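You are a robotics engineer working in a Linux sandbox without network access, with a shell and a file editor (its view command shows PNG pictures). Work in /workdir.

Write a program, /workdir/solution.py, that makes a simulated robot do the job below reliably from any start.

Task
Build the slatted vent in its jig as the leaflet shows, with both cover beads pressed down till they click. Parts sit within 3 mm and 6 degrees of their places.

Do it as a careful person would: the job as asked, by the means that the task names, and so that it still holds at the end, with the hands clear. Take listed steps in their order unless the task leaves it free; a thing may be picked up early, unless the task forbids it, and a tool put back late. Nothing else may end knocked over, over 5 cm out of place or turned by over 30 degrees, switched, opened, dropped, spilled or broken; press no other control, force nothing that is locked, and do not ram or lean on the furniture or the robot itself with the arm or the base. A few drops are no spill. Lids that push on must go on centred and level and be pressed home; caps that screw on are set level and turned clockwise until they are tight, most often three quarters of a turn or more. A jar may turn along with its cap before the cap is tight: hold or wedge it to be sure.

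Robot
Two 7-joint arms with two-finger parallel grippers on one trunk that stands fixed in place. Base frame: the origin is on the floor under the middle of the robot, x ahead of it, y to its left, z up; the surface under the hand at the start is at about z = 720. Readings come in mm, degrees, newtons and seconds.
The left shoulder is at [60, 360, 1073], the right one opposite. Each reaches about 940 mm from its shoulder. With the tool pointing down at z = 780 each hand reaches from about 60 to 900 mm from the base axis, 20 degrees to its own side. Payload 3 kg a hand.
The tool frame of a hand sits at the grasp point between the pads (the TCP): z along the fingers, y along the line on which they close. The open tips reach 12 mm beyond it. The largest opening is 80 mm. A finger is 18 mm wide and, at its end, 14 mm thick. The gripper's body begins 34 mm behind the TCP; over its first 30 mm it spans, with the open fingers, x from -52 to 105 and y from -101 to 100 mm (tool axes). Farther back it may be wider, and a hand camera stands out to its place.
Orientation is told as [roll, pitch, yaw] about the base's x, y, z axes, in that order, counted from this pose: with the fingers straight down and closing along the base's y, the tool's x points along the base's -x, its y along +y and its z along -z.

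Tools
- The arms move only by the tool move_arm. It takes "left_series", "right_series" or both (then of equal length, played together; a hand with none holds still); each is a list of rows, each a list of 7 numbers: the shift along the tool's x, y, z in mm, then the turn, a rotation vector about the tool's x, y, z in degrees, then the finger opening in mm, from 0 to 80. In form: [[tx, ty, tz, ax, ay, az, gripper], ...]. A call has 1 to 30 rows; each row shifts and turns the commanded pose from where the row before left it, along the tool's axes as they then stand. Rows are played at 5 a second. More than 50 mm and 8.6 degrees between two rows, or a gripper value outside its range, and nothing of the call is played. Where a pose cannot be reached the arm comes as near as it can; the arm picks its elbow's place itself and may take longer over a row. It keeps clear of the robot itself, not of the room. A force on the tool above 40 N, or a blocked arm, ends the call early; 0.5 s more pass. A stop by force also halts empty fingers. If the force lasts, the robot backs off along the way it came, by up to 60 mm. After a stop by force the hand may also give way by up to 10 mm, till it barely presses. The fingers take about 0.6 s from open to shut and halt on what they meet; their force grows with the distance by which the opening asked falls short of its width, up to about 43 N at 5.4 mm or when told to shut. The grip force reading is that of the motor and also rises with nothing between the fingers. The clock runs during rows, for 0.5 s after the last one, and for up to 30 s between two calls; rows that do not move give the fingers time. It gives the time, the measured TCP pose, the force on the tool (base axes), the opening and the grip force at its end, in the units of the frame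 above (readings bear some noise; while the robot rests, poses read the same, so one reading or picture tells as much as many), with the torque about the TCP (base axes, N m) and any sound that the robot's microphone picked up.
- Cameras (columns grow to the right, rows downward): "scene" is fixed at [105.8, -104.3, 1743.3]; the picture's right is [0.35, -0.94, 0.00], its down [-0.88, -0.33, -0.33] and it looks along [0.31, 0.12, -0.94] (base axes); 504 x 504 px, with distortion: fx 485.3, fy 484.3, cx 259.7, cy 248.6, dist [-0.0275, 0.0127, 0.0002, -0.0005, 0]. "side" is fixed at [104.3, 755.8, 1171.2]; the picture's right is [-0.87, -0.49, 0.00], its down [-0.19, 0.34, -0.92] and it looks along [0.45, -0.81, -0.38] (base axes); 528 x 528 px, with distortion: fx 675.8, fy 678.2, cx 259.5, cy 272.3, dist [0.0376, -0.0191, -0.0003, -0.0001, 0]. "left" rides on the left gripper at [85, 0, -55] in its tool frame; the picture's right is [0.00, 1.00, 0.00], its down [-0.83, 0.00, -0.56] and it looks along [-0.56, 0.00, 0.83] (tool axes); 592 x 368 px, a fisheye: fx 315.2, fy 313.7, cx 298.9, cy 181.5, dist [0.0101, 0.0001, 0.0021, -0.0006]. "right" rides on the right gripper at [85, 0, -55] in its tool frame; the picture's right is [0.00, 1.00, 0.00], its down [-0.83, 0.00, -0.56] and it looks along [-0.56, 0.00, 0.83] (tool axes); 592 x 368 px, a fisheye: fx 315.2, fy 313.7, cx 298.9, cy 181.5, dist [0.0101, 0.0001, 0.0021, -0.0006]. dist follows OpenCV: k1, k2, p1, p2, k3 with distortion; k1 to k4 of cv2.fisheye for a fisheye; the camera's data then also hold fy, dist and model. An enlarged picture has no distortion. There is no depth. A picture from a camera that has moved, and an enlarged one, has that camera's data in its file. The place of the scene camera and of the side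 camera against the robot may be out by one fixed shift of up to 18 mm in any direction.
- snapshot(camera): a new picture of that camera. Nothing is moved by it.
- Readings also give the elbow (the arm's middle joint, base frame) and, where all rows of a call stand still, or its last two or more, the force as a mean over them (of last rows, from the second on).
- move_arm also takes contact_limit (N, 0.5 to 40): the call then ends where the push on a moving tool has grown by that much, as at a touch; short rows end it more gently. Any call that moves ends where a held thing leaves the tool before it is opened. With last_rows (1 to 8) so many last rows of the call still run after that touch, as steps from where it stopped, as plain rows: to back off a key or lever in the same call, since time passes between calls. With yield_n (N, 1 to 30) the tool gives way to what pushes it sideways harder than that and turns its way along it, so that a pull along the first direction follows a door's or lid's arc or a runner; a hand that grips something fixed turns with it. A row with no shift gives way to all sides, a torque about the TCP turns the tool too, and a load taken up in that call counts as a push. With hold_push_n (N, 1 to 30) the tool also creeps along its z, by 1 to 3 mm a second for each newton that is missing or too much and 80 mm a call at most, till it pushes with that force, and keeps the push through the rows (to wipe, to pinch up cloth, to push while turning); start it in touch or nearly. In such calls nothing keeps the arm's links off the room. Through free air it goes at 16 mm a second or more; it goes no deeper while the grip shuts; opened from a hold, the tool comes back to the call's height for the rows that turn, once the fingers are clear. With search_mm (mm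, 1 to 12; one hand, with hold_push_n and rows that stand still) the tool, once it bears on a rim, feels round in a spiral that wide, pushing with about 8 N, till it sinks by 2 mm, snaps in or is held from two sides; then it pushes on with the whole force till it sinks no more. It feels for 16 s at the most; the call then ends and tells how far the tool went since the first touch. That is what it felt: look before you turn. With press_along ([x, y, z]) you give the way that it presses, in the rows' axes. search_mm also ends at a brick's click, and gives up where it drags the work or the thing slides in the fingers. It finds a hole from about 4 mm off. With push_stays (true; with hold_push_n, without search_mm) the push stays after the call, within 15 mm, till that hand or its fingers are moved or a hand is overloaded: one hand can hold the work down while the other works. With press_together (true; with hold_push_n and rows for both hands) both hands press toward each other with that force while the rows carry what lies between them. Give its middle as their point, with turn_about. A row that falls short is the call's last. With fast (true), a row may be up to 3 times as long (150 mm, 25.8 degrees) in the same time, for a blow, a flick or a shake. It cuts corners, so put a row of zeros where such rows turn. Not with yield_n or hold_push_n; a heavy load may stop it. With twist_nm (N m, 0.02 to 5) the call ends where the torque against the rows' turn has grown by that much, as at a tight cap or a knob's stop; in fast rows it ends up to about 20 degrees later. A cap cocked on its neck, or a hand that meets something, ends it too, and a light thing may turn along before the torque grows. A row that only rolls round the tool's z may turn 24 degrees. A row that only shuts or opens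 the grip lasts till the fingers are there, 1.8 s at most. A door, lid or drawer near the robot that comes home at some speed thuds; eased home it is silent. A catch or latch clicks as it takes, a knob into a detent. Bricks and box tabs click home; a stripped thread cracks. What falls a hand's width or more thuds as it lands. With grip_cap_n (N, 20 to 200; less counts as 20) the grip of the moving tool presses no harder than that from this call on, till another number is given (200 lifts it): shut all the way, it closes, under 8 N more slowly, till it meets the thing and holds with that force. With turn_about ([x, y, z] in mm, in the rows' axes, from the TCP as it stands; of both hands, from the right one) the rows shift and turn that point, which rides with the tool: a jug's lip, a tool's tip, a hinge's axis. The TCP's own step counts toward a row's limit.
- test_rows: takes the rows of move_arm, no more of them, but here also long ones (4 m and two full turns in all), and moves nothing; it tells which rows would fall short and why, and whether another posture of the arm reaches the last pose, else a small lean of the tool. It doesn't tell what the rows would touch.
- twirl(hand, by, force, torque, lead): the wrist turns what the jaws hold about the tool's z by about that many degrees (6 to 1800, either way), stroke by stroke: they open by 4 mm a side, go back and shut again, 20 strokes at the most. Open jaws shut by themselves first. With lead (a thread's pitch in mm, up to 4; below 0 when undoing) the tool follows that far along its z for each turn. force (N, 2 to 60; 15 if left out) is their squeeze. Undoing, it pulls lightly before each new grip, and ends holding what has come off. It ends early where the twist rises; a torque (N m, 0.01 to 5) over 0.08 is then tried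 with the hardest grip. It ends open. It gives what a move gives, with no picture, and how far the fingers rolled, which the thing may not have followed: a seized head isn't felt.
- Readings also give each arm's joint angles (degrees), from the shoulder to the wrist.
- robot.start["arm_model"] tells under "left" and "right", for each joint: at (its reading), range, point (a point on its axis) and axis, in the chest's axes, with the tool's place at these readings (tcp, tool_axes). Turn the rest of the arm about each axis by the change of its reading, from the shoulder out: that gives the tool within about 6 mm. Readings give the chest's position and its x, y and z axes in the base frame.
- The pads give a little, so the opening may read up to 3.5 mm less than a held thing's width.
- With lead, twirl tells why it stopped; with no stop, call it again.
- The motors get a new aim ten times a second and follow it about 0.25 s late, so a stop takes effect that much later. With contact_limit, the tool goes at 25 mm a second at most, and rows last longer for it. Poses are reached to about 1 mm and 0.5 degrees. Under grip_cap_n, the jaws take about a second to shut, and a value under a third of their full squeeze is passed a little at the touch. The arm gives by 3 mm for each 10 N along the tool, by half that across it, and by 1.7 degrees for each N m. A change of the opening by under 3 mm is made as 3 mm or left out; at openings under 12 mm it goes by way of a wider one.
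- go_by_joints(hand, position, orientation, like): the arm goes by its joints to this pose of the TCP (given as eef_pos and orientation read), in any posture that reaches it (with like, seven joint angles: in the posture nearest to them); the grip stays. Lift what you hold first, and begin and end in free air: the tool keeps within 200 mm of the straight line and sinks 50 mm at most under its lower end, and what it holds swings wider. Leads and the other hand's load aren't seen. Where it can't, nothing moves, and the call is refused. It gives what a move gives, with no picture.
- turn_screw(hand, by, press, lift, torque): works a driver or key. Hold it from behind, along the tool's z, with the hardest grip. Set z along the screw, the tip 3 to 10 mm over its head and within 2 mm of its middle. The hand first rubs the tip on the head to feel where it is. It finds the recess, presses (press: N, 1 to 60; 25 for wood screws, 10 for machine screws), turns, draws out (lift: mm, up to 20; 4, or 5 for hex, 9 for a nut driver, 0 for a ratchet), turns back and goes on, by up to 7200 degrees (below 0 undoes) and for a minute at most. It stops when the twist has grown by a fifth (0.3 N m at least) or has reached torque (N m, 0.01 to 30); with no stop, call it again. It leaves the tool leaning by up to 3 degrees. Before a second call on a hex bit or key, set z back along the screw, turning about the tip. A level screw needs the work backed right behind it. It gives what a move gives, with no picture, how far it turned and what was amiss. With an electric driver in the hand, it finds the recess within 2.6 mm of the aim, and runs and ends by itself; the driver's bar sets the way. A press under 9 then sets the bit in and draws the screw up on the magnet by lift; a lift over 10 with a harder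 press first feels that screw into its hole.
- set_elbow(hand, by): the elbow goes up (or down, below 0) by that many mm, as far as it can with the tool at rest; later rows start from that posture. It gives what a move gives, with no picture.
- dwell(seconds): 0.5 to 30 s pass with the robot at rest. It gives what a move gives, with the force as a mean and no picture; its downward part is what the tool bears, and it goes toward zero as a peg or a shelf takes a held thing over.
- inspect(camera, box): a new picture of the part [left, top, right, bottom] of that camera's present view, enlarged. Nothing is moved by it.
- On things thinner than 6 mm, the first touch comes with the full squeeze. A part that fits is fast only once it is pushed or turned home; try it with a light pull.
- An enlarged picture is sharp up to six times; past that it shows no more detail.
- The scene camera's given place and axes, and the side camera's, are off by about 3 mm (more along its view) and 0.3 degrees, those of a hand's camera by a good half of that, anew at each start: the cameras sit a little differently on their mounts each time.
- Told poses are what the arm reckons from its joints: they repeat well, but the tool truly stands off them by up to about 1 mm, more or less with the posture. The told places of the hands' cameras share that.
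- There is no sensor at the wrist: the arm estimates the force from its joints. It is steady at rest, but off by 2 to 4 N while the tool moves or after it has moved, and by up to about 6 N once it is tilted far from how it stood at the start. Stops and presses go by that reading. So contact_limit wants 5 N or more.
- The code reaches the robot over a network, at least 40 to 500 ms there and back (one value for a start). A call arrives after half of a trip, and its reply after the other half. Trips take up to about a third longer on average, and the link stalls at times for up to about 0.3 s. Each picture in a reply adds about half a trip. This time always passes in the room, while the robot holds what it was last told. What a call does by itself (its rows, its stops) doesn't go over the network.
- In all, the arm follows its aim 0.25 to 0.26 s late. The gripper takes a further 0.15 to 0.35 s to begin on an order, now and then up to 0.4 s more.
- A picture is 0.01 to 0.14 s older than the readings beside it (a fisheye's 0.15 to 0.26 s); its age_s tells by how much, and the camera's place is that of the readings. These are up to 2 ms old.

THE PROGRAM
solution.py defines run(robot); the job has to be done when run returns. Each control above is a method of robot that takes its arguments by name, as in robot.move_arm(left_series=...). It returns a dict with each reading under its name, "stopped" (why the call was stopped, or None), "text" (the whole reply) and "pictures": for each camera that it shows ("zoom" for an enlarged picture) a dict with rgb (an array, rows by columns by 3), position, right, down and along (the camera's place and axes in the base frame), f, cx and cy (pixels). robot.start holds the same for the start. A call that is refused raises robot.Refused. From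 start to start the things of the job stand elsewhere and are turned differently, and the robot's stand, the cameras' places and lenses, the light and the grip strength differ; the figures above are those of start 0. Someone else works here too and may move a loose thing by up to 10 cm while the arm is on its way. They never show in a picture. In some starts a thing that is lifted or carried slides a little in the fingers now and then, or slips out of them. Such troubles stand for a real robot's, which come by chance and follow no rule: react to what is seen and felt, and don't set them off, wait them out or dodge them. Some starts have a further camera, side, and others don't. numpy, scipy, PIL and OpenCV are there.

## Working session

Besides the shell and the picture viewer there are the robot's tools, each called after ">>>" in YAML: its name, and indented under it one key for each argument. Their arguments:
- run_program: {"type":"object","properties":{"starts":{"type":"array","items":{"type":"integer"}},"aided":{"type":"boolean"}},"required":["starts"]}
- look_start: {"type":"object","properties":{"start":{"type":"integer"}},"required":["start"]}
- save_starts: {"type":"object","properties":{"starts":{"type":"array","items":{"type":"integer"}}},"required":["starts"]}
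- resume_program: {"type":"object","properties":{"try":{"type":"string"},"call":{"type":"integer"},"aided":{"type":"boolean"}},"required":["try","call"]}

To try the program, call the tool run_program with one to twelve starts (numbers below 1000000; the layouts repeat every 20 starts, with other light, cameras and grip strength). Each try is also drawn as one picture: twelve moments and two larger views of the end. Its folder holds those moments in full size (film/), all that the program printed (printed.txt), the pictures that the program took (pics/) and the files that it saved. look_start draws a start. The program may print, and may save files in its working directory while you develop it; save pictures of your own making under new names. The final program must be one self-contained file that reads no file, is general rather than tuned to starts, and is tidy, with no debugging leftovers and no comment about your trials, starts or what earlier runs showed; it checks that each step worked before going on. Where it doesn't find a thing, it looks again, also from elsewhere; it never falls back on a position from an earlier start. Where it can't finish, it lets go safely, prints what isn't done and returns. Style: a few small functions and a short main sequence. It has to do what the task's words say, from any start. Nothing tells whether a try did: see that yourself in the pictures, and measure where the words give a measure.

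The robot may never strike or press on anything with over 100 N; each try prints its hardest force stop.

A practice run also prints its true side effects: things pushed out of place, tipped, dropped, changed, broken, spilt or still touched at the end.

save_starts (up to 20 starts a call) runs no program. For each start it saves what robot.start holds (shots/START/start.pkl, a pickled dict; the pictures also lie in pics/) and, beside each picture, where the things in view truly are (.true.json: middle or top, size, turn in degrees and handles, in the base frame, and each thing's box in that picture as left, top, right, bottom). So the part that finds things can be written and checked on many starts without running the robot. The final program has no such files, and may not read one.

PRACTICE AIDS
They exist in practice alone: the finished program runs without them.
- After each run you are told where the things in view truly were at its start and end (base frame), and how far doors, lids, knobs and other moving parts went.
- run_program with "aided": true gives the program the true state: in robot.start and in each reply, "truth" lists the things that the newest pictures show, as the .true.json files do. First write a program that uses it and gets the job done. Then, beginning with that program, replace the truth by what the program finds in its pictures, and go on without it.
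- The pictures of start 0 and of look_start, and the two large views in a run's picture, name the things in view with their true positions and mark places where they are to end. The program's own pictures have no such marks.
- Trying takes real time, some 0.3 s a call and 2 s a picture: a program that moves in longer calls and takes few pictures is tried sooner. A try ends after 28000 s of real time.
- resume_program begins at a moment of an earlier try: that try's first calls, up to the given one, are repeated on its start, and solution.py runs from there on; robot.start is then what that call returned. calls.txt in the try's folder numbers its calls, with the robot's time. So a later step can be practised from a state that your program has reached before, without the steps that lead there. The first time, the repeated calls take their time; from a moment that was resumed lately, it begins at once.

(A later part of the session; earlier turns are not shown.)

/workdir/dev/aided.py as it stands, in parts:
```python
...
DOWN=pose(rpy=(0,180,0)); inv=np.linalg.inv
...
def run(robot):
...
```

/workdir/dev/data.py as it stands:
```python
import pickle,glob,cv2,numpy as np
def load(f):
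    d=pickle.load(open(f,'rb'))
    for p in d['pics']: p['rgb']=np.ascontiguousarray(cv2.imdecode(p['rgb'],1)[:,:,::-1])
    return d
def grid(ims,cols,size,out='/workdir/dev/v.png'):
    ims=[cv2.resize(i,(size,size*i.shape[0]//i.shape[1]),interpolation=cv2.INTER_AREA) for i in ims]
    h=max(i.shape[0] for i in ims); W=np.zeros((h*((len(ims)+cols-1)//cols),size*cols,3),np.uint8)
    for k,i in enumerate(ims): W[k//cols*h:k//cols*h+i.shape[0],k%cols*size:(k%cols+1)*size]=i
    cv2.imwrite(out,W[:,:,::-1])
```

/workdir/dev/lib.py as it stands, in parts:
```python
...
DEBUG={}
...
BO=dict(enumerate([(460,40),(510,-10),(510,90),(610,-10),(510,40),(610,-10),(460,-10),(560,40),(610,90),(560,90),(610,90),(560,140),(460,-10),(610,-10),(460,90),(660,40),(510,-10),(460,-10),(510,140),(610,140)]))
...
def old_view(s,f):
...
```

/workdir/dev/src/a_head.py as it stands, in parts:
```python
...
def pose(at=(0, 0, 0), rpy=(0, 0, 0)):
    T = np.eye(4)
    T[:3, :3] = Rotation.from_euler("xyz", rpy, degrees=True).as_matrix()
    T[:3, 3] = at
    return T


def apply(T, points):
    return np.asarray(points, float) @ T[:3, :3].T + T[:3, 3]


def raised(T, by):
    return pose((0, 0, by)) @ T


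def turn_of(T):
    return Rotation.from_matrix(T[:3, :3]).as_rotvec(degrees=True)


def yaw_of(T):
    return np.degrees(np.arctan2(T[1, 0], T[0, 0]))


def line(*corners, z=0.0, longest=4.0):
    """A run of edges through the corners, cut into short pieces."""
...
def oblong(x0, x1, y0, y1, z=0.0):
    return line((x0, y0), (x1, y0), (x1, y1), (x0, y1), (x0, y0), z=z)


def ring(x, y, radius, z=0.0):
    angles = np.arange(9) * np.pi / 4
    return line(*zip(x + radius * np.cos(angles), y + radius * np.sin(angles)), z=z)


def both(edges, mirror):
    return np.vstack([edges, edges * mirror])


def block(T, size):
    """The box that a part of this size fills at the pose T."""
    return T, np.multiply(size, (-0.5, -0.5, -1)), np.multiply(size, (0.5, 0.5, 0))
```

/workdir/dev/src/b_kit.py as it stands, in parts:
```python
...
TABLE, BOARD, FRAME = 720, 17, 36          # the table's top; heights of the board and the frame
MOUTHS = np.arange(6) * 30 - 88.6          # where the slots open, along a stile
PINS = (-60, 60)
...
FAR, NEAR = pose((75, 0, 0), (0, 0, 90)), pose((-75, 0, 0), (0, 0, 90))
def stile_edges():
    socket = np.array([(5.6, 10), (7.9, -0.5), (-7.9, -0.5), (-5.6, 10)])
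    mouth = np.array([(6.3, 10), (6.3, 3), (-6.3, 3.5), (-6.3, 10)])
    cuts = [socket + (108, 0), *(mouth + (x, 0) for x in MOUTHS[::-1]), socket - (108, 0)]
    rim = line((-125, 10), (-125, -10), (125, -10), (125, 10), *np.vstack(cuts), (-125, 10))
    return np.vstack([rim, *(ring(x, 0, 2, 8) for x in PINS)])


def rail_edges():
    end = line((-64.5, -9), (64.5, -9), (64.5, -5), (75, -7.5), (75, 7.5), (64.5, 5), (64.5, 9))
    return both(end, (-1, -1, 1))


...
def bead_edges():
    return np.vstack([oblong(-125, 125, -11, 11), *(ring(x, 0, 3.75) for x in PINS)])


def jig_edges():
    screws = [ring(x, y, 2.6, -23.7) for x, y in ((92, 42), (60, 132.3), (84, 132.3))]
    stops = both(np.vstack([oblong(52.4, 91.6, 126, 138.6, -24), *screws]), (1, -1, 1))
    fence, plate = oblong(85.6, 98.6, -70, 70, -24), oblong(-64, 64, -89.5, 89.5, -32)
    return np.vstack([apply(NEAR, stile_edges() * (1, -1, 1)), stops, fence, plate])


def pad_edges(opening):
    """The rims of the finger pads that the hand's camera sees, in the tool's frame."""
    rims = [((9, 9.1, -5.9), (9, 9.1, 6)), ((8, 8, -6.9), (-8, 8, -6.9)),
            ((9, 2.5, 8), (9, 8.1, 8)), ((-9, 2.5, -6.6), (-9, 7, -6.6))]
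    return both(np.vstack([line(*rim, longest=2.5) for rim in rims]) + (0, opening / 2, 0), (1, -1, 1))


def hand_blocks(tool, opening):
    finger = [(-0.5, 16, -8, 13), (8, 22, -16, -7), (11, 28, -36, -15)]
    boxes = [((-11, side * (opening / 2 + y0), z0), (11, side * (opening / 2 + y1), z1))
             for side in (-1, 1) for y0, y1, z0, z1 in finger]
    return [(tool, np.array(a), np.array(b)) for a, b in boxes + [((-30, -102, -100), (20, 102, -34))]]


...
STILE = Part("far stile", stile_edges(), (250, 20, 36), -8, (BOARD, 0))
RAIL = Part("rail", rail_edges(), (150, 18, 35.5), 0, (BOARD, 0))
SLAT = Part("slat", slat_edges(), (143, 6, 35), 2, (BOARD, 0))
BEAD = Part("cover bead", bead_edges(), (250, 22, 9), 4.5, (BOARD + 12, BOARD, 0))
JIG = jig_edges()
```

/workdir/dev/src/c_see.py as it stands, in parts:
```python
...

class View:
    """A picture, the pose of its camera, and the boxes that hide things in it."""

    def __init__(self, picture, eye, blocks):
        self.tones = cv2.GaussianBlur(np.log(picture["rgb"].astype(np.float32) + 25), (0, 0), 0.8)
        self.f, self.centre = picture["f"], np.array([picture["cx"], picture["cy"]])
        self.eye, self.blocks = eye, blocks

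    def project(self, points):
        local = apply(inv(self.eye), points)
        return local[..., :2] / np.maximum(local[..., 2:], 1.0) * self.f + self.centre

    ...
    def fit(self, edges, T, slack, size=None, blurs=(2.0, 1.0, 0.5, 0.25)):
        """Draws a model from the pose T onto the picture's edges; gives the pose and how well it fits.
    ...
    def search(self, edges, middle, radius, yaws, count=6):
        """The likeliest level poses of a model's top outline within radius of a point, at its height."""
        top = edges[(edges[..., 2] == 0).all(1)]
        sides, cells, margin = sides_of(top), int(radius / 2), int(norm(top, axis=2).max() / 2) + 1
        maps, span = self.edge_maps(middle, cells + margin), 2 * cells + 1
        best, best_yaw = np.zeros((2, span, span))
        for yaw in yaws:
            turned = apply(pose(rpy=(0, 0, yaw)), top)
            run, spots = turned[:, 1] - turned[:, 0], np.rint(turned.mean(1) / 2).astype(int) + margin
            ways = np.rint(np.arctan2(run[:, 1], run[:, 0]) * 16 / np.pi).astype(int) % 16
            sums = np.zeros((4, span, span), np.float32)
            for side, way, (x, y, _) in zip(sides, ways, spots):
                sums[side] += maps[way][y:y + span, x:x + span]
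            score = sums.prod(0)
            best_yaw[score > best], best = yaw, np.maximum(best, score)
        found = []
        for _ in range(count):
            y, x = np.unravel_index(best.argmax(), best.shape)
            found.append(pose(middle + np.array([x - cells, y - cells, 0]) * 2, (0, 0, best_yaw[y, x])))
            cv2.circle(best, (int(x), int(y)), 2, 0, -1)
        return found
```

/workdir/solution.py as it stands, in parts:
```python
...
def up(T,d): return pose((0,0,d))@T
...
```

View /workdir/dev/v.png

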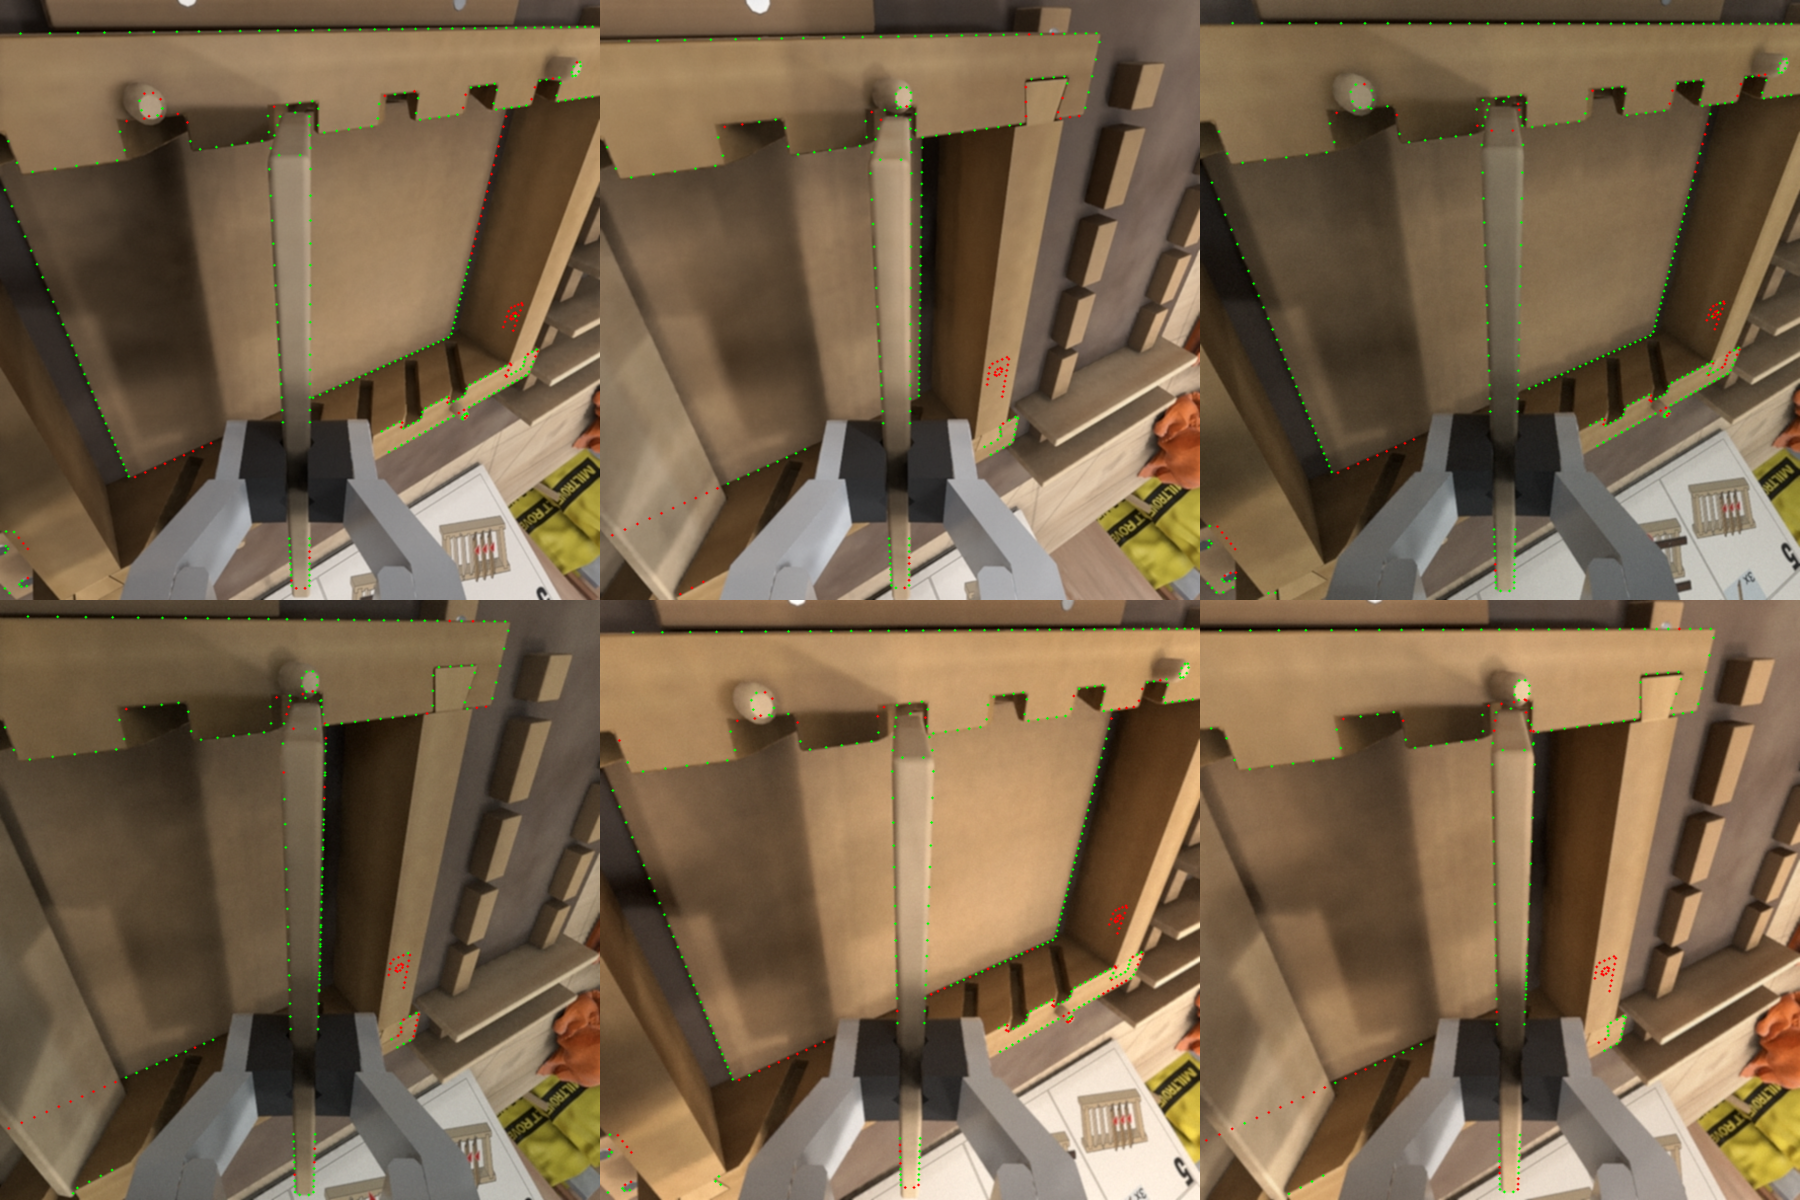

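```bash
cd /workdir/dev; cat > t8.py <<'E'
from lib import *
K=dict(stile=STILE,rail=RAIL,slat=SLAT,bead=BEAD)
kind,tag=sys.argv[1:3]; part=K[kind]; RES={}
for s in (0,1,2,4,5,6):
    for f in sorted(glob.glob(f'/workdir/runs/009_start{s}/d*{tag}_{kind}.pkl')):
        v=old_view(s,f); res=[]
        for yaw in ((0,180) if kind=='stile' else (0,)):
            T0=v.tool@DOWN@pose((0,0,-70 if tag=='hover' else -part.hold),(0,0,yaw))
            T,q=v.fit(part.edges,T0,(2,2,.01,.01,.01,1),part.size); res.append((q,T,dict(DEBUG)))
        q,T,g=max(res,key=lambda r:r[0])
        if q<.55: continue
        for pc,r,sp,n,e in zip(g['pieces'],g['res'],g['sup'],g['normal'],g['ends']):
            if sp<.3: continue
            m=pc.mean(0); run=np.abs(pc[1]-pc[0]); ax=1 if run[0]>run[1] or run[2]>run[1] else 0
            d=np.eye(3)[ax]; du=(v.project(apply(T,m+d))-v.project(apply(T,m)))@n; mm=norm(apply(T,m)-v.eye[:3,3])/v.f
            key=('y',round(m[1],1),int(m[0]//40),round(m[2]/20)) if ax==1 else ('x',round(m[0],1),0,round(m[2]/20))
            RES.setdefault(key,[]).append(r/mm/du)
print('; '.join('%s=%g[%d,%d] %+.2f'%(*k,np.median(r)) for k,r in sorted(RES.items()) if len(r)>5))
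E
for k in rail slat bead stile; do for t in hover held; do echo $k $t; python t8.py $k $t; done; done; python t7.py slat hover 4,7,0 >/dev/null
```

```text
rail hover
x=-75[0,0] -0.04; x=-64.5[0,0] -0.04; x=64.5[0,0] -0.02; x=75[0,0] -0.28; y=-9[-2,0] -0.19; y=-9[-1,0] -0.19; y=-9[0,0] -0.21; y=-9[1,0] -0.14; y=-7.1[-2,0] -0.16; y=-7.1[1,0] -0.06; y=-6.2[-2,0] -0.12; y=-6.2[1,0] +0.08; y=-5.4[-2,0] -0.10; y=-5.4[1,0] +0.05; y=5.4[-2,0] +0.11; y=5.4[1,0] -0.06; y=6.2[-2,0] +0.14; y=6.2[1,0] -0.09; y=7.1[-2,0] +0.17; y=7.1[1,0] -0.01; y=9[-2,0] +0.18; y=9[-1,0] +0.19; y=9[0,0] +0.20; y=9[1,0] +0.17
rail held
x=-75[0,0] -0.06; x=-64.5[0,0] +0.01; y=-9[-2,0] -0.19; y=-9[-1,0] -0.18; y=-9[0,0] -0.16; y=-9[1,0] -0.15; y=-7.1[-2,0] -0.20; y=-6.2[-2,0] -0.16; y=-5.4[-2,0] -0.12; y=5.4[-2,0] +0.13; y=6.2[-2,0] +0.17; y=7.1[-2,0] +0.20; y=9[-2,0] +0.19; y=9[-1,0] +0.19; y=9[0,0] +0.16; y=9[1,0] +0.18
slat hover
x=-71.5[0,-2] +0.03; x=-71.5[0,0] -0.07; x=71.5[0,0] -0.12; y=-3[-2,-2] +0.19; y=-3[-2,-1] +0.14; y=-3[-2,0] -0.03; y=-3[-1,0] -0.04; y=-3[0,0] -0.02; y=-3[1,0] +0.01; y=3[-2,-2] -0.24; y=3[-2,-1] -0.10; y=3[-2,0] +0.00; y=3[-1,0] +0.03; y=3[0,0] +0.07; y=3[1,0] -0.07
slat held
x=-71.5[0,-2] -0.04; x=-71.5[0,0] -0.04; x=71.5[0,0] -0.13; y=-3[-2,-2] +0.05; y=-3[-2,-1] +0.04; y=-3[-2,0] -0.02; y=-3[-1,0] -0.05; y=-3[0,0] -0.08; y=-3[1,0] -0.03; y=3[-2,-2] +0.03; y=3[-2,-1] +0.02; y=3[-2,0] -0.01; y=3[-1,0] +0.02; y=3[0,0] +0.07; y=3[1,0] +0.04
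bead hover
x=-63.2[0,0] +0.12; x=-56.8[0,0] -0.13; x=56.8[0,0] +0.20; x=63.2[0,0] -0.31; x=125[0,0] +0.45; y=-11[-3,0] -0.02; y=-11[-2,0] -0.06; y=-11[-1,0] -0.07; y=-11[0,0] -0.11; y=-11[1,0] -0.09; y=-11[2,0] -0.05; y=-11[3,0] -0.08; y=-3.2[-2,0] +0.13; y=-3.2[1,0] +0.30; y=3.2[-2,0] -0.12; y=3.2[1,0] -0.17; y=11[-3,0] +0.05; y=11[-2,0] +0.05; y=11[-1,0] +0.07; y=11[0,0] +0.08; y=11[1,0] +0.10; y=11[2,0] +0.06; y=11[3,0] +0.16
bead held
x=-63.2[0,0] +0.01; x=-56.8[0,0] -0.13; x=56.8[0,0] +0.67; x=63.2[0,0] -0.25; y=-11[-3,0] -0.13; y=-11[-2,0] -0.12; y=-11[-1,0] -0.09; y=-11[0,0] -0.13; y=-11[1,0] -0.12; y=-3.2[-2,0] -0.07; y=-3.2[1,0] +0.26; y=3.2[-2,0] +0.08; y=3.2[1,0] -0.31; y=11[-3,0] +0.11; y=11[-2,0] +0.11; y=11[-1,0] +0.12; y=11[0,0] +0.13; y=11[1,0] +0.14
stile hover
x=-125[0,0] -0.55; x=-94.9[0,0] -0.32; x=-82.3[0,0] -0.13; x=-64.9[0,0] -0.10; x=-61.7[0,0] -0.14; x=-58.3[0,0] -0.21; x=-52.3[0,0] +0.03; x=-34.9[0,0] +0.07; x=-22.3[0,0] +0.06; x=-4.9[0,0] +0.20; x=7.7[0,0] +0.12; x=37.7[0,0] +0.04; x=58.3[0,0] +0.07; x=61.7[0,0] -0.03; x=67.7[0,0] -0.24; x=125[0,0] -0.15; y=-10[-3,0] +0.03; y=-10[-2,0] -0.04; y=-10[-1,0] +0.02; y=-10[0,0] +0.04; y=-10[1,0] +0.03; y=-10[2,0] +0.03; y=-1.7[-2,0] +0.05; y=-1.7[1,0] +0.03; y=-0.5[-3,0] +0.28; y=-0.5[2,0] +0.21; y=1.7[-2,0] -0.05; y=1.7[1,0] -0.12; y=3.1[-3,0] +0.02; y=3.1[-2,0] -0.04; y=3.1[-1,0] +0.02; y=3.1[0,0] +0.07; y=3.1[1,0] +0.16; y=3.2[-3,0] +0.02; y=3.2[-2,0] +0.03; y=3.2[-1,0] +0.03; y=3.2[0,0] +0.04; y=3.2[1,0] +0.06; y=3.3[-2,0] +0.06; y=3.3[-1,0] +0.04; y=3.3[0,0] +0.11; y=3.3[1,0] -0.02; y=3.4[-2,0] +0.05; y=3.4[-1,0] +0.06; y=3.4[0,0] +0.08; y=10[-3,0] +0.01; y=10[-2,0] -0.01; y=10[-1,0] -0.06; y=10[0,0] -0.08; y=10[1,0] -0.11; y=10[2,0] -0.13
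stile held
x=-34.9[0,0] -0.53; x=-22.3[0,0] -0.15; x=7.7[0,0] +0.09; x=25.1[0,0] -0.15; x=37.7[0,0] +0.25; y=-10[-2,0] -0.02; y=-10[-1,0] -0.02; y=-10[0,0] -0.08; y=-10[1,0] -0.03; y=3.1[0,0] +0.08; y=3.2[0,0] +0.08; y=3.3[-1,0] +0.07; y=3.4[-1,0] +0.08; y=10[-2,0] -0.01; y=10[-1,0] +0.02; y=10[0,0] +0.06; y=10[1,0] +0.01
```

View /workdir/dev/v.png

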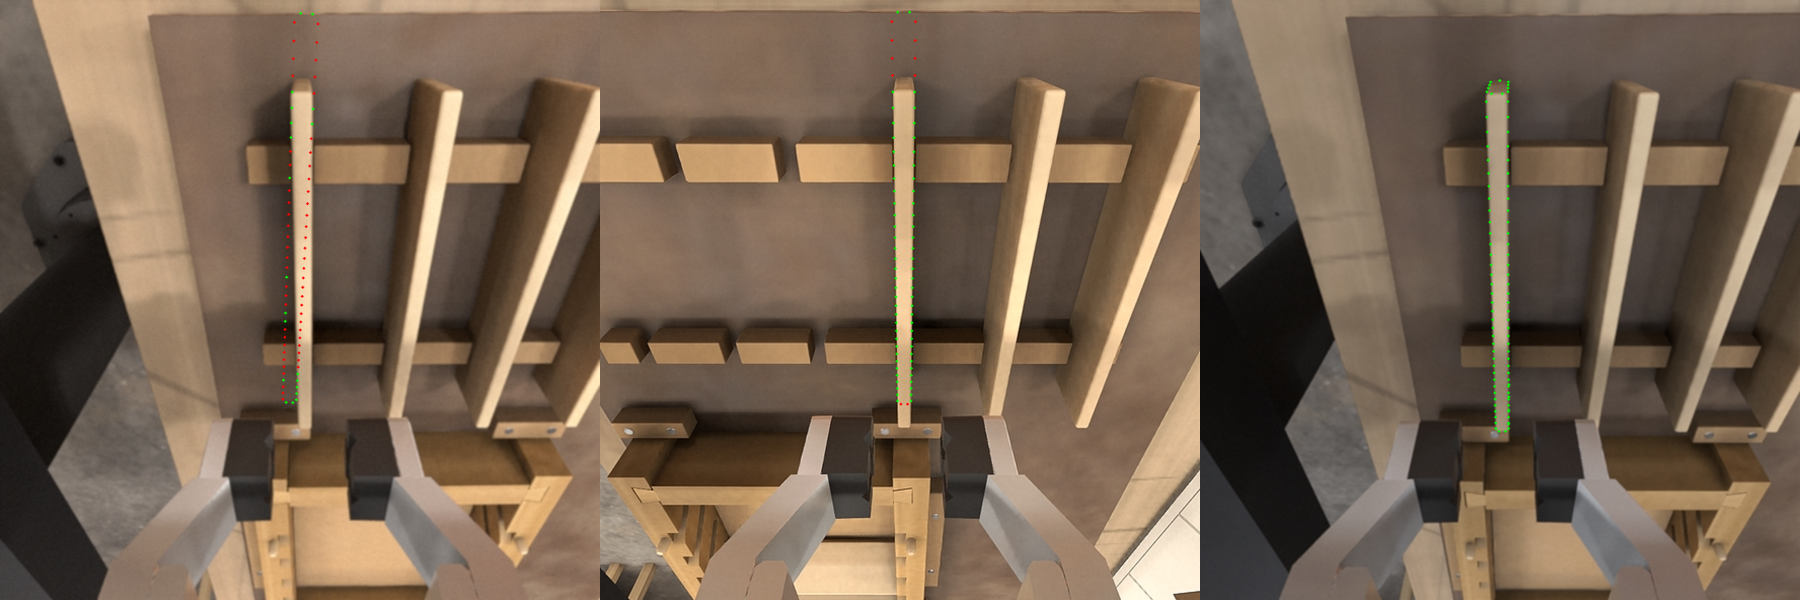

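```bash
cd /workdir/dev; cat > t9.py <<'E'
from lib import *
import json
for s in range(20):
    th={}
    for f in glob.glob(f'/workdir/shots/{s}/pics/*.true.json'):
        d=json.load(open(f))
        for t in (d if isinstance(d,list) else d.get('things',d)):
            th[(t['name'],tuple(t['centre']))]=t
    B=np.array([*BO[s],0]); out=[]
    for (n,c),t in sorted(th.items()):
        if n in('vent slat','walnut cover bead','near vent stile','vent kit board'): continue
        r=np.array(c)-B
        if n=='dovetailed rail' and abs(r[1]+190)<2 and abs(abs(r[0])-83)<2: continue
        if n=='far vent stile' and abs(r[0]-100)<2: continue
        if abs(r[1])>650 or abs(r[0])>450: continue
        out.append('%s(%d,%d,top%d,%s,y%d)'%(n.split()[-1],r[0],r[1],t['foot_top_z'][1],'x'.join(str(int(x)) for x in t['size'][:2]),t['yaw']))
    print(s,' '.join(out))
E
python t9.py
```

```text
0 rail(-93,-207,top772,18x150,y82) rail(-49,-399,top755,18x150,y-58) stile(162,136,top781,250x20,y-86) t-shirt(10,571,top759,286x372,y-89) t-shirt(16,563,top742,286x372,y-91) leaflet(328,3,top985,420x193,y-93)
1 rail(-57,-223,top772,18x150,y-91) rail(-20,-401,top755,18x150,y89) leaflet(317,67,top985,420x193,y-92)Traceback (most recent call last):
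  File "/workdir/dev/t9.py", line 16, in <module>
    out.append('%s(%d,%d,top%d,%s,y%d)'%(n.split()[-1],r[0],r[1],t['foot_top_z'][1],'x'.join(str(int(x)) for x in t['size'][:2]),t['yaw']))
                                                                 ~^^^^^^^^^^^^^^
KeyError: 'foot_top_z'
```

```bash
cd /workdir/dev; sed -i "s/t\['foot_top_z'\]\[1\]/t.get('foot_top_z',[0,c[2]+t['size'][2]\/2 if 'size' in t else 0])[1]/; s/t\['size'\]\[:2\]/t.get('size',[0,0])[:2]/; s/,t\['yaw'\]))/,t.get('yaw',0)))/" t9.py; python t9.py
```

```text
0 rail(-93,-207,top772,18x150,y82) rail(-49,-399,top755,18x150,y-58) stile(162,136,top781,250x20,y-86) t-shirt(10,571,top759,286x372,y-89) t-shirt(16,563,top742,286x372,y-91) leaflet(328,3,top985,420x193,y-93)
1 rail(-57,-223,top772,18x150,y-91) rail(-20,-401,top755,18x150,y89) leaflet(317,67,top985,420x193,y-92)
2 cloth(338,-404,top0,0x0,y0) stile(155,67,top781,250x20,y91) t-shirt(10,571,top759,286x372,y-89) leaflet(309,45,top985,420x193,y-93)
3 t-shirt(10,571,top759,286x372,y-89) t-shirt(16,563,top742,286x372,y-91) leaflet(301,-12,top985,420x193,y-95)
4 cloth(338,-404,top0,0x0,y0) t-shirt(10,571,top759,286x372,y-89) t-shirt(16,563,top742,286x372,y-91) leaflet(314,5,top985,420x193,y-94)
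5 rail(-113,-207,top772,18x150,y95)
6 rail(-124,-187,top772,18x150,y-111) t-shirt(10,571,top759,286x372,y-89) t-shirt(314,579,top0,0x0,y0) leaflet(323,89,top985,420x193,y-94)
7 cloth(338,-404,top0,0x0,y0) t-shirt(10,571,top759,286x372,y-89) leaflet(309,-1,top985,420x193,y-98)
8 cloth(338,-404,top0,0x0,y0) rail(-99,-184,top772,18x150,y107) rail(-78,-380,top755,18x150,y64) leaflet(303,-10,top985,420x193,y-89)
9 rail(-10,-395,top755,18x150,y-38) rail(27,-209,top772,18x150,y-91)
10 rail(53,-369,top755,18x150,y-95)
11 rail(-82,-167,top772,18x150,y98) rail(-77,-364,top755,18x150,y-105)
12 rail(101,-189,top772,18x150,y81) leaflet(315,83,top985,420x193,y-91)
13 t-shirt(10,571,top759,286x372,y-89) t-shirt(16,563,top742,286x372,y-91)
14 rail(-113,-163,top772,18x150,y96) t-shirt(10,571,top759,286x372,y-89) leaflet(314,-2,top985,420x193,y-89)
15 rail(-12,-344,top755,18x150,y90)
16 t-shirt(10,571,top759,286x372,y-89) t-shirt(16,563,top742,286x372,y-91) leaflet(311,-15,top985,420x193,y-85)
17 cloth(338,-404,top0,0x0,y0) t-shirt(10,571,top759,286x372,y-89) t-shirt(16,563,top742,286x372,y-91) leaflet(319,111,top985,420x193,y-85)
18 t-shirt(10,571,top759,286x372,y-89) t-shirt(16,563,top742,286x372,y-91)
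19 rail(-92,-195,top772,18x150,y-108) t-shirt(10,571,top759,286x372,y-89) t-shirt(16,563,top742,286x372,y-91)
```

```bash
cd /workdir/dev/src && python - <<'E'
import re
s=open('b_kit.py').read()
s=s.replace("end = line((-64.5, -9), (64.5, -9), (64.5, -5), (75, -7.5), (75, 7.5), (64.5, 5), (64.5, 9))\n    return both(end, (-1, -1, 1))",
"half = line((-64.5, -9.2), (64.5, -9.2), (64.5, -5.1), (75, -7.7), (75, 7.7), (64.5, 5.1), (64.5, 9.2))\n    return both(half, (-1, -1, 1))")
s=s.replace("oblong(-125, 125, -11, 11), *(ring(x, 0, 3.75)","oblong(-125, 125, -11.1, 11.1), *(ring(x, 0, 3.6)")
s=s.replace("(7.9, -0.5), (-7.9, -0.5)","(7.9, -0.3), (-7.9, -0.3)")
s=s.replace("return np.vstack([apply(NEAR, stile_edges() * (1, -1, 1)), stops, fence, plate])","return np.vstack([apply(NEAR, NEAR_STILE), stops, fence, plate])")
s=s.replace("JIG = jig_edges()\n","NEAR_STILE = STILE.edges * (1, -1, 1)\nSTILES = np.vstack([apply(NEAR, NEAR_STILE), apply(FAR, STILE.edges)])\nJIG = jig_edges()\n")
open('b_kit.py','w').write(s)
s=open('c_see.py').read()
s=s.replace("score = sums.prod(0)","score = (sums + 0.2 * np.bincount(sides)[:, None, None]).prod(0)").replace("count=6","count=8").replace("(int(x), int(y)), 2, 0, -1","(int(x), int(y)), 3, 0, -1")
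open('c_see.py','w').write(s)
E
cat > d_arm.py <<'E'
# ---------------------------------------------------------------- moving

class Trouble(Exception):
    """A step has not gone as it should."""


def eye_of(picture):
    eye = np.eye(4)
    eye[:3] = np.transpose([picture[key] for key in ("right", "down", "along", "position")])
    return eye


def rows_between(a, b, step):
    move = inv(a) @ b
    shift, turn = move[:3, 3], turn_of(move)
    count = int(np.ceil(max(norm(shift) / step, norm(turn) / 8, 1)))
    return [[*Rotation.from_rotvec(-turn * i / count, degrees=True).apply(shift / count), *turn / count]
            for i in range(count)]


class Arm:
    def __init__(self, robot, hand):
        self.robot, self.hand, self.side = robot, hand, 1 if hand == "left" else -1
        self.opening, self.sounds = 80, []
        self.read(robot.start)
        self.told_mount = self.mount = inv(self.tool) @ eye_of(robot.start["pictures"][hand])

    def read(self, reply):
        self.tool = pose(reply[self.hand + "_eef_pos"], reply[self.hand + "_orientation"]) @ DOWN
        self.width = reply[self.hand + "_gripper_width"]
        self.sounds.append(str(reply.get("heard", "")))

    def go(self, *goals, opening=None, step=40, rest=0, **limits):
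        """Moves the tool through the goals; tells whether a touch ended the move."""
        self.opening = self.opening if opening is None else opening
        rows = [row for a, b in zip((self.tool, *goals), goals) for row in rows_between(a, b, step)]
        rows = [[float(value) for value in (*row, self.opening)] for row in rows + [[0] * 6] * rest]
        for first in range(0, len(rows), 30):
            reply = self.robot.move_arm(**{self.hand + "_series": rows[first:first + 30]}, **limits)
            self.read(reply)
            if reply["stopped"] and (not limits or "left the tool" in reply["stopped"]):
                raise Trouble(f"{self.hand} arm stopped: {reply['stopped']}")
            if reply["stopped"]:
                return True
        return False

    def bearing(self, T):
        """Distance of a tool pose from the shoulder, and its yaw counted from the wrist's middle."""
        x, y = T[0, 3] - 60, T[1, 3] - 360 * self.side
        twist = yaw_of(T @ DOWN) - np.degrees(np.arctan2(y, x)) + 45 * self.side
        return np.hypot(x, y), (twist + 180) % 360 - 180

    def strain(self, T):
        """How much of the arm's reach or of its wrist's travel a tool pose takes up."""
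        reach, twist = self.bearing(T)
        return max(reach / 790, abs(twist) / 164)

    def travel(self, goal, over, **options):
        """Goes up to a height, across, and down to the goal, turning the way that the wrist allows."""
        start, end = (raised(T, max(0, over - T[2, 3])) for T in (self.tool, goal))
        turn = (yaw_of(end @ DOWN) - yaw_of(start @ DOWN) + 180) % 360 - 180
        turn += 360 * round((self.bearing(end)[1] - self.bearing(start)[1] - turn) / 360)
        midway = pose((start[:3, 3] + end[:3, 3]) / 2, (0, 0, yaw_of(start @ DOWN) + turn / 2)) @ DOWN
        self.go(start, midway, end, goal, rest=2, **options)

    def settle(self, goal, within=0.5):
        """Creeps up on a pose until the ends of what the hand holds stand where they should."""
        ends = [(-70, 0, 30), (70, 0, 30)]
        for share in (1, 0.6, 0.6, 0.6, 0.6):
            move = inv(self.tool) @ goal
            self.go(self.tool @ pose(move[:3, 3] * share, turn_of(move) * share))
            miss = norm((apply(inv(goal) @ self.tool, ends) - ends)[:, :2], axis=1).max()
            if miss < within:
                break
        if miss > 3:
            raise Trouble(f"{self.hand} arm falls {miss:.0f} mm short")

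    def park(self):
        spot = pose((400, 480 * self.side, TABLE + 290)) @ DOWN
        if norm(self.tool[:3, 3] - spot[:3, 3]) > 20:
            self.travel(spot, TABLE + 200, opening=80)

    def look(self, blocks=()):
        picture = self.robot.inspect(camera=self.hand, box=[112, 0, 480, 368])["pictures"]["zoom"]
        self.tool = eye_of(picture) @ inv(self.told_mount)
        return View(picture, self.tool @ self.mount, [*hand_blocks(self.tool, self.width), *blocks])

    def calibrate(self):
        """Learns how the camera sits on the hand from where it sees the finger pads."""
        view = self.look()
        view.blocks = []
        fits = [view.fit(pad_edges(self.width), self.tool @ pose((x, 0, z)), (3, 3, 3, 0.17, 0.17, 0.17))
                for x, z in product((-2.5, 0, 2.5), repeat=2)]
        seen, quality = best_of(fits)
        if quality > 0.7:
            self.mount = inv(seen) @ view.eye
        return quality > 0.7


E
cat > e_job.py <<'E'
# ---------------------------------------------------------------- the job

Step = namedtuple("Step", "part seat entry supply")    # seat, entry and supply in the jig's frame


def leaflet():
    """The steps in their order. entry is the pose in which a part is let go, and how far it goes in to get there."""
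    yield Step(STILE, FAR, (FAR, 12, 2), (180, 40))
    for y in (-108, 108):
        seat = pose((0, y, -0.5))
        yield Step(RAIL, seat, (seat, 36, 3), (40, -260))
    for y in (*MOUTHS[2::-1], *MOUTHS[:2:-1]):
        seat = pose((0, y + 13.6, -16.4), (40, 0, 0)) @ pose((0, 0, 17.5))
        yield Step(SLAT, seat, (pose((0, y + 0.5, 0), (30, 0, 0)) @ pose((0, 0, 26)), 11, 5), (50, 235))
    for stile in (FAR, NEAR):
        yield Step(BEAD, raised(stile, 9), (raised(stile, 9), 8, 5), (40, -280))


class Bench:
    def __init__(self, robot):
        self.arms = [Arm(robot, hand) for hand in ("left", "right")]
        self.jig, self.built, self.taken = None, [(NEAR, STILE)], None

    def blocks(self):
        return [block(self.jig @ seat, part.size) for seat, part in self.built]

    def use(self, arm):
        for other in self.arms:
            if other is not arm:
                other.park()
        return arm

    def arm_for(self, goal):
        return self.use(min(self.arms, key=lambda arm: arm.bearing(goal)[0]))

    def survey(self, spot, over, blocks=()):
        """A view from above of the bench round a spot."""
        goal = pose((spot[0] - 0.3 * over, spot[1], TABLE + BOARD + FRAME + over)) @ DOWN
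        arm = self.arm_for(goal)
        arm.travel(goal, TABLE + 200, opening=80)
        if arm.mount is arm.told_mount:
            arm.calibrate()
        return arm.look(blocks)

    def find_jig(self):
        for spot in ((480, 50), (380, 250), (380, -200), (680, 250), (680, -200), (700, 0), (300, 0)):
            view = self.survey(spot, 300)
            stiles = view.search(NEAR_STILE, np.array([*spot, TABLE + BOARD + FRAME]), 240, range(0, 360, 2))
            jig, quality = best_of(view.fit(JIG, T @ inv(NEAR), (3, 3, 5, 0.2, 0.2, 2)) for T in stiles)
            if quality > 0.5:
                jig, quality = self.survey(jig[:2, 3], 140).fit(JIG, jig, (3, 3, 3, 0.1, 0.1, 1))
            if quality > 0.6:
                self.jig = pose(jig[:3, 3], (0, 0, yaw_of(jig)))
                return
        raise Trouble("the jig is not to be seen")

    def is_built_in(self, T):
        return any((np.abs(apply(inv(self.jig @ seat), T[:3, 3])) < (part.size[0] / 2, 14, 40)).all()
                   for seat, part in self.built)

    def sightings(self, part, near):
        """Poses at which a loose part seems to stand, from ever farther viewpoints round a place."""
        grid = [apply(self.jig, (x, y, 0)) for x in (-50, 150) for y in range(-420, 421, 210)]
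        for spot in [near, *sorted(grid, key=lambda spot: norm(spot - near))]:
            view, fits = self.survey(spot, 250, self.blocks()), []
            for rest in part.rests:
                level = self.jig[2, 3] - FRAME - BOARD + rest + part.size[2]
                yaws = range(0, 360 if part is STILE else 180, 2)
                fits += [view.fit(part.edges, T, (3, 3, 1, 0.2, 0.2, 2), part.size)
                         for T in view.search(part.edges, np.array([*spot[:2], level]), 200, yaws)]
            shown = []
            for T, quality in sorted(fits, key=lambda fit: -fit[1]):
                if quality > 0.6 and not self.is_built_in(T) and all(norm(T[:2, 3] - p) > 12 for p in shown):
                    shown.append(T[:2, 3])
                    yield T

    def choose_grip(self, step, T):
        """The arm that takes a part at T to its seat most easily, the part's pose as it faces that arm, and the grip."""
        options = []
        for arm, turn in product(self.arms, (0,) if step.part is STILE else (0, 180)):
            backward = arm.side > 0 and abs(yaw_of(step.seat)) > 45
            grip = pose((0, 0, step.part.hold), (0, 0, 180 * backward)) @ DOWN
            facing = T @ pose(rpy=(0, 0, turn))
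            strains = sorted([arm.strain(facing @ grip), arm.strain(self.jig @ step.seat @ grip)], reverse=True)
            options.append(((strains[0] + 0.1 * strains[1], abs(arm.bearing(facing @ grip)[1])), arm, facing, grip))
        return min(options, key=lambda option: option[0])[1:]

    def look_closely(self, arm, part, T, grip):
        """Hovers over a sighting; gives the part's pose if it is there."""
        arm.travel(raised(T @ grip, 70), self.jig[2, 3] + 70, opening=max(part.size[1] + 7, 16))
        view = arm.look(self.blocks())
        starts = [T, *view.search(part.edges, T[:3, 3], 16, yaw_of(T) + np.arange(-8, 9, 2), 3)]
        T, quality = best_of(view.fit(part.edges, start, (3, 3, 2, 0.2, 0.3, 2), part.size) for start in starts)
        return pose(T[:3, 3], (0, 0, yaw_of(T))) if quality > 0.6 else None

    def pick(self, step, near):
        """Finds a loose part and lifts it; gives the arm and the tool's pose on the part."""
        part = step.part
        for sighting in self.sightings(part, near):
            arm, T, grip = self.choose_grip(step, sighting)
            T = self.look_closely(self.use(arm), part, T, grip)
            if T is not None:
                break
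        else:
            raise Trouble(f"no {part.name} is to be seen")
        self.last_seen = T[:3, 3]
        arm.go(raised(T @ grip, 22 - part.hold))
        arm.settle(raised(T @ grip, 16 - part.hold), 0.8)
        if arm.go(T @ grip, step=8, contact_limit=10):
            raise Trouble(f"the fingers do not get down beside the {part.name}")
        arm.go(opening=0, rest=3)
        self.taken = arm, arm.tool
        T, quality = arm.look().fit(part.edges, T, (1.5, 1.5, 0.1, 0.02, 0.02, 1), part.size)
        if quality < 0.5 or abs(arm.width - part.size[1]) > 4:
            raise Trouble(f"the {part.name} is not in the fingers")
        grip = inv(T) @ arm.tool
        arm.go(raised(arm.tool, 45), step=15)
        return arm, grip

    def sight_grip(self, arm, view, part, grip):
        """Where the tool holds the part now: it may have slid in the fingers."""
        T = arm.tool @ inv(grip)
        firm, quality = view.fit(part.edges, T, (0.3, 0.5, 0.02, 0.02, 0.02, 0.5), part.size, (1.0, 0.5, 0.25))
        slid, better = best_of(view.fit(part.edges, T @ pose((x, 0, z), (0, pitch, 0)), (3, 0.5, 2, 0.02, 2, 0.5), part.size)
                               for x, z, pitch in product((-6, 0, 6), (0, -5), (-6, 0, 6)))
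        return inv(slid if better > quality + 0.1 else firm) @ arm.tool

    def sight_jig(self, view):
        """The jig as this view shows it, which takes the arm's own small errors into account."""
        guide = JIG if len(self.built) == 1 else STILES
        jig, quality = view.fit(guide, self.jig, (1.5, 1.5, 0.5, 0.05, 0.05, 0.1))
        if quality < 0.45:
            raise Trouble("the jig is not where it was")
        return jig

    def insert(self, arm, step, grip):
        """Sets the held part into its place, trying a little to each side where it catches."""
        part, (entry, depth, enough) = step.part, step.entry
        aside = pose((-35 * np.sign(entry[0, 3]) if part is BEAD else 0, 0, 0))
        over = self.jig[2, 3] + 25 + part.size[2] + part.hold
        arm.travel(self.jig @ aside @ entry @ pose((0, 0, depth + 7)) @ grip, over)
        for attempt, nudge in enumerate(NUDGES):
            view = arm.look(self.blocks())
            grip = self.sight_grip(arm, view, part, grip)
            view.blocks.append(block(arm.tool @ inv(grip), part.size))
            if attempt == 0:
                jig = self.sight_jig(view)
            goal = jig @ entry @ pose((*nudge, 0))
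            arm.settle(goal @ pose((0, 0, depth + 2.5)) @ grip)
            arm.go(goal @ pose((0, 0, -1)) @ grip, step=2.5, contact_limit=7)
            if (inv(goal) @ arm.tool @ inv(grip))[2, 3] < enough:
                return self.let_go(arm)
            arm.go(goal @ pose((0, 0, depth + 4)) @ grip, step=10, rest=2)
        raise Trouble(f"the {part.name} does not go in")

    def let_go(self, arm):
        self.taken = None
        arm.go(opening=min(max(arm.width + 13, 20), 80), rest=3)
        arm.go(arm.tool @ pose((0, 0, -22)), step=15)

    def press(self, seat, spots, force):
        """Pushes a part home with the shut fingertips at these places along it."""
        arm = self.arm_for(self.jig @ seat)
        yaw = yaw_of(self.jig) - 90 * arm.side * (abs(yaw_of(seat)) > 45)
        for x in spots:
            tips = lambda gap: pose(apply(self.jig @ seat, (x, 0, gap)) + (0, 0, 12), (0, 0, yaw)) @ DOWN
            arm.travel(tips(22), self.jig[2, 3] + 45, opening=0)
            arm.go(tips(-14), step=2, contact_limit=force)
            arm.go(tips(22))

    def is_seated(self, arm, step):
        part, seat = step.part, step.seat
        yaw = yaw_of(self.jig) - 90 * arm.side * (abs(yaw_of(seat)) > 45)
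        arm.travel(pose(apply(self.jig @ seat, (0, 0, 0)) + (0, 0, 55), (0, 0, yaw)) @ DOWN, 0, opening=60)
        view = arm.look(self.blocks())
        view.blocks.append(block(self.jig @ seat, part.size))
        place = self.sight_jig(view) @ seat
        view.blocks.pop()
        T, quality = view.fit(part.edges, place, (1, 1, 2, 0.1, 0.5, 0.5), part.size)
        off = inv(place) @ T
        return quality > 0.5 and norm(off[:3, 3]) < 2.5 and norm(turn_of(off)) < 3

    def fit_part(self, step):
        arm, grip = self.pick(step, self.last_seen)
        self.insert(arm, step, grip)
        if step.part is BEAD:
            self.press(step.seat, PINS, 30)
        if not self.is_seated(arm, step):
            raise Trouble(f"the {step.part.name} does not sit in its place")

    def recover(self):
        """Puts back what a hand still holds, and draws the hands away."""
        if self.taken:
            arm, origin = self.taken
            if arm.width > 3 and norm(arm.tool[:3, 3] - origin[:3, 3]) > 3:
                arm.travel(raised(origin, 20), self.jig[2, 3] + 65)
                arm.go(origin, step=4, contact_limit=7)
            self.let_go(arm)

    def do(self, step):
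        self.last_seen = apply(self.jig, (*step.supply, 0))
        for _ in range(4):
            try:
                self.fit_part(step)
                self.built.append((step.seat, step.part))
                return
            except Trouble as trouble:
                print(trouble)
                self.recover()
        raise Trouble(f"a {step.part.name} could not be fitted")


NUDGES = [(0, 0), (0, 0.7), (0, -0.7), (0.8, 0), (-0.8, 0), (0, 1.4), (0, -1.4), (1.5, 0), (-1.5, 0)]


def run(robot):
    bench = Bench(robot)
    try:
        bench.find_jig()
        for step in leaflet():
            bench.do(step)
        print("The vent is built.")
    except Trouble as trouble:
        print("Not done:", trouble)
    for arm in bench.arms:
        arm.park()
E
python - <<'E'
s=open('/workdir/dev/src/c_see.py').read()
s=s.replace("class View:","def best_of(fits):\n    return max(fits, key=lambda fit: fit[1])\n\n\nclass View:")
open('/workdir/dev/src/c_see.py','w').write(s)
E
cat > z_debug.py <<'E'


# ======== DEBUG HARNESS
import pickle, sys, traceback, time
np.set_printoptions(precision=2, suppress=True, linewidth=220)
DEBUG = None
_LOG = open('log.txt', 'a'); _N = [0]; _S = dict(time=0, truth=None, view=None)
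def log(*a): print('%5.1f' % _S['time'], *a, file=_LOG, flush=True)
def _vec(T): return np.r_[T[:3, 3], turn_of(T)]
def _p(T): return np.r_[T[:3, 3], Rotation.from_matrix(T[:3, :3]).as_euler('xyz', degrees=True)]
class _Robot:
    def __init__(s, r): s.r = r; s.start = r.start; s.Refused = r.Refused; s.n = 0
    def __getattr__(s, name):
        def call(**kw):
            r = getattr(s.r, name)(**kw); s.n += 1
            _S['time'] = r.get('time', _S['time'])
            if name == 'inspect': _S['truth'] = r.get('truth'); _S['pic'] = r['pictures']['zoom']
            if r.get('stopped') or r.get('heard'):
                h = 'left' if 'left_series' in kw else 'right'
                log('   call', s.n, 'stop:', str(r.get('stopped'))[:70], 'heard:', r.get('heard'), r.get(h + '_eef_pos'), r.get(h + '_ft_force'))
            _S['n'] = s.n
            return r
        return call
_look = Arm.look
def _dlook(self, blocks=()):
    before = self.tool; v = _look(self, blocks); _N[0] += 1
    who = sys._getframe(1).f_code.co_name; p = dict(_S['pic']); p['rgb'] = cv2.imencode('.png', p['rgb'][:, :, ::-1])[1]
    pickle.dump(dict(pics=[p], eye=v.eye, blocks=v.blocks, tool=self.tool, w=self.width, hand=self.hand, truth=_S['truth'], jig=_S['bench'].jig, built=[(T, q.name) for T, q in _S['bench'].built]), open(f'v{_N[0]:03d}_{who}.pkl', 'wb'))
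    log(f'LOOK v{_N[0]:03d} call', _S['n'], who, self.hand[0], 'w', self.width, 'creep %.1f' % norm(before[:3, 3] - self.tool[:3, 3]), _p(self.tool @ DOWN))
    _S['view'] = v; v.fits = []
    return v
Arm.look = _dlook
_fit = View.fit
def _dfit(self, edges, T, slack, size=None, *a, **k):
    R, q = _fit(self, edges, T, slack, size, *a, **k); f = sys._getframe(1)
    who = f.f_code.co_name
    if who.startswith('<'): self.fits.append((R, q))
    else: log('   fit', who, '%.2f' % q, 'shift', _vec(inv(T) @ R), _truth(R, size))
    return R, q
View.fit = _dfit
_best = best_of
def best_of(fits):
    fits = list(fits); R, q = _best(fits); f = sys._getframe(1); part = f.f_locals.get('part'); T = f.f_locals.get('T')
    log('   best', f.f_code.co_name, '%.2f' % q, _vec(inv(T) @ R) if T is not None else _p(R), _truth(R, part.size if part else None))
    return R, q
def _truth(R, size):
    if not size or not _S['truth']: return ''
    c = apply(R, (0, 0, -size[2] / 2 + 4 * (size[2] == 36))); ts = [t for t in _S['truth'] if 'tilt' in t]
    if not ts: return ''
    t = min(ts, key=lambda t: norm(np.array(t['centre']) - c))
    return '| %s est-true %s tilt %s' % (t['name'].split()[-1], np.round(c - t['centre'], 1), t['tilt'])
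_sight = Bench.sightings
def _dsight(self, part, near, *a, **k):
    for T in _sight(self, part, near, *a, **k):
        v = _S['view']; qs = sorted([q for _, q in v.fits], reverse=True)
        log('   SIGHT', part.name, _p(inv(self.jig) @ T), 'q', [round(float(q), 2) for R, q in v.fits if R is T], np.array(qs[:10]), _truth(T, part.size)); yield T
Bench.sightings = _dsight
_go = Arm.go
def _dgo(self, *goals, **k):
    r = _go(self, *goals, **k)
    if 'contact_limit' in k: log('   guarded', sys._getframe(1).f_code.co_name, 'left', _vec(inv(goals[-1]) @ self.tool), r)
    return r
Arm.go = _dgo
_print = print
def print(*a, **k):
    if 'file' not in k: log('PRINT', *a)
    _print(*a, **k)
_init = Bench.__init__
def _dinit(self, robot): _S['bench'] = self; _init(self, robot)
Bench.__init__ = _dinit
_run = run
def run(robot):
    t = time.time()
    try: _run(_Robot(robot))
    except Exception: log(traceback.format_exc()); raise
    _print('calls', _S['n'], 'pics', _N[0], 'sim %.0f' % _S['time'], 'real %.0f' % (time.time() - t))
E
cat > ../build.sh <<'E'
#!/bin/bash
# build.sh debug|final
cd /workdir/dev/src
if [ "$1" = final ]; then cat [a-y]_*.py | grep -v '#DBG' > /workdir/solution.py; else cat [a-z]_*.py | grep -v '#DBG' > /workdir/solution.py; fi
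python -m py_compile /workdir/solution.py && wc -l /workdir/solution.py
E
chmod +x ../build.sh; ../build.sh debug; cd ..; python t7.py slat hover | cut -c1-80
```

```text
646 /workdir/solution.py
0 l [ 0.75 -0.23  0.63  0.59 -0.18  0.19] 0.88 
0 l [ 1.21 -2.18  0.41 -0.13 -0.2   0.28] 0.81 
1 l [ 0.67  3.43  0.78  0.05 -0.2  -3.56] 0.38 
1 l [ 0.78 -0.14  0.18 -0.62  0.17 -0.17] 0.86 
2 l [-16.95  -8.05  -1.1   -0.28  -0.06   0.12] 0.42 
2 l [ 0.36 -0.35  0.25  0.15  0.    0.15] 0.84 
4 l [ 0.29 -0.82 -0.87 -0.26 -0.04 -0.03] 0.90 
4 l [-16.93  -1.14   0.09  -0.13  -0.01  -0.18] 0.60 
5 l [-15.78  -2.91  -0.21   0.17  -0.24  -3.19] 0.43 
5 l [ 2.33  0.31 -0.83  0.09 -0.25 -0.27] 0.91 
6 l [-16.91  -5.32  -0.58  -0.12  -0.    -0.4 ] 0.44 
6 l [ 1.45  0.8  -0.51  0.2  -0.33 -0.28] 0.91 
```

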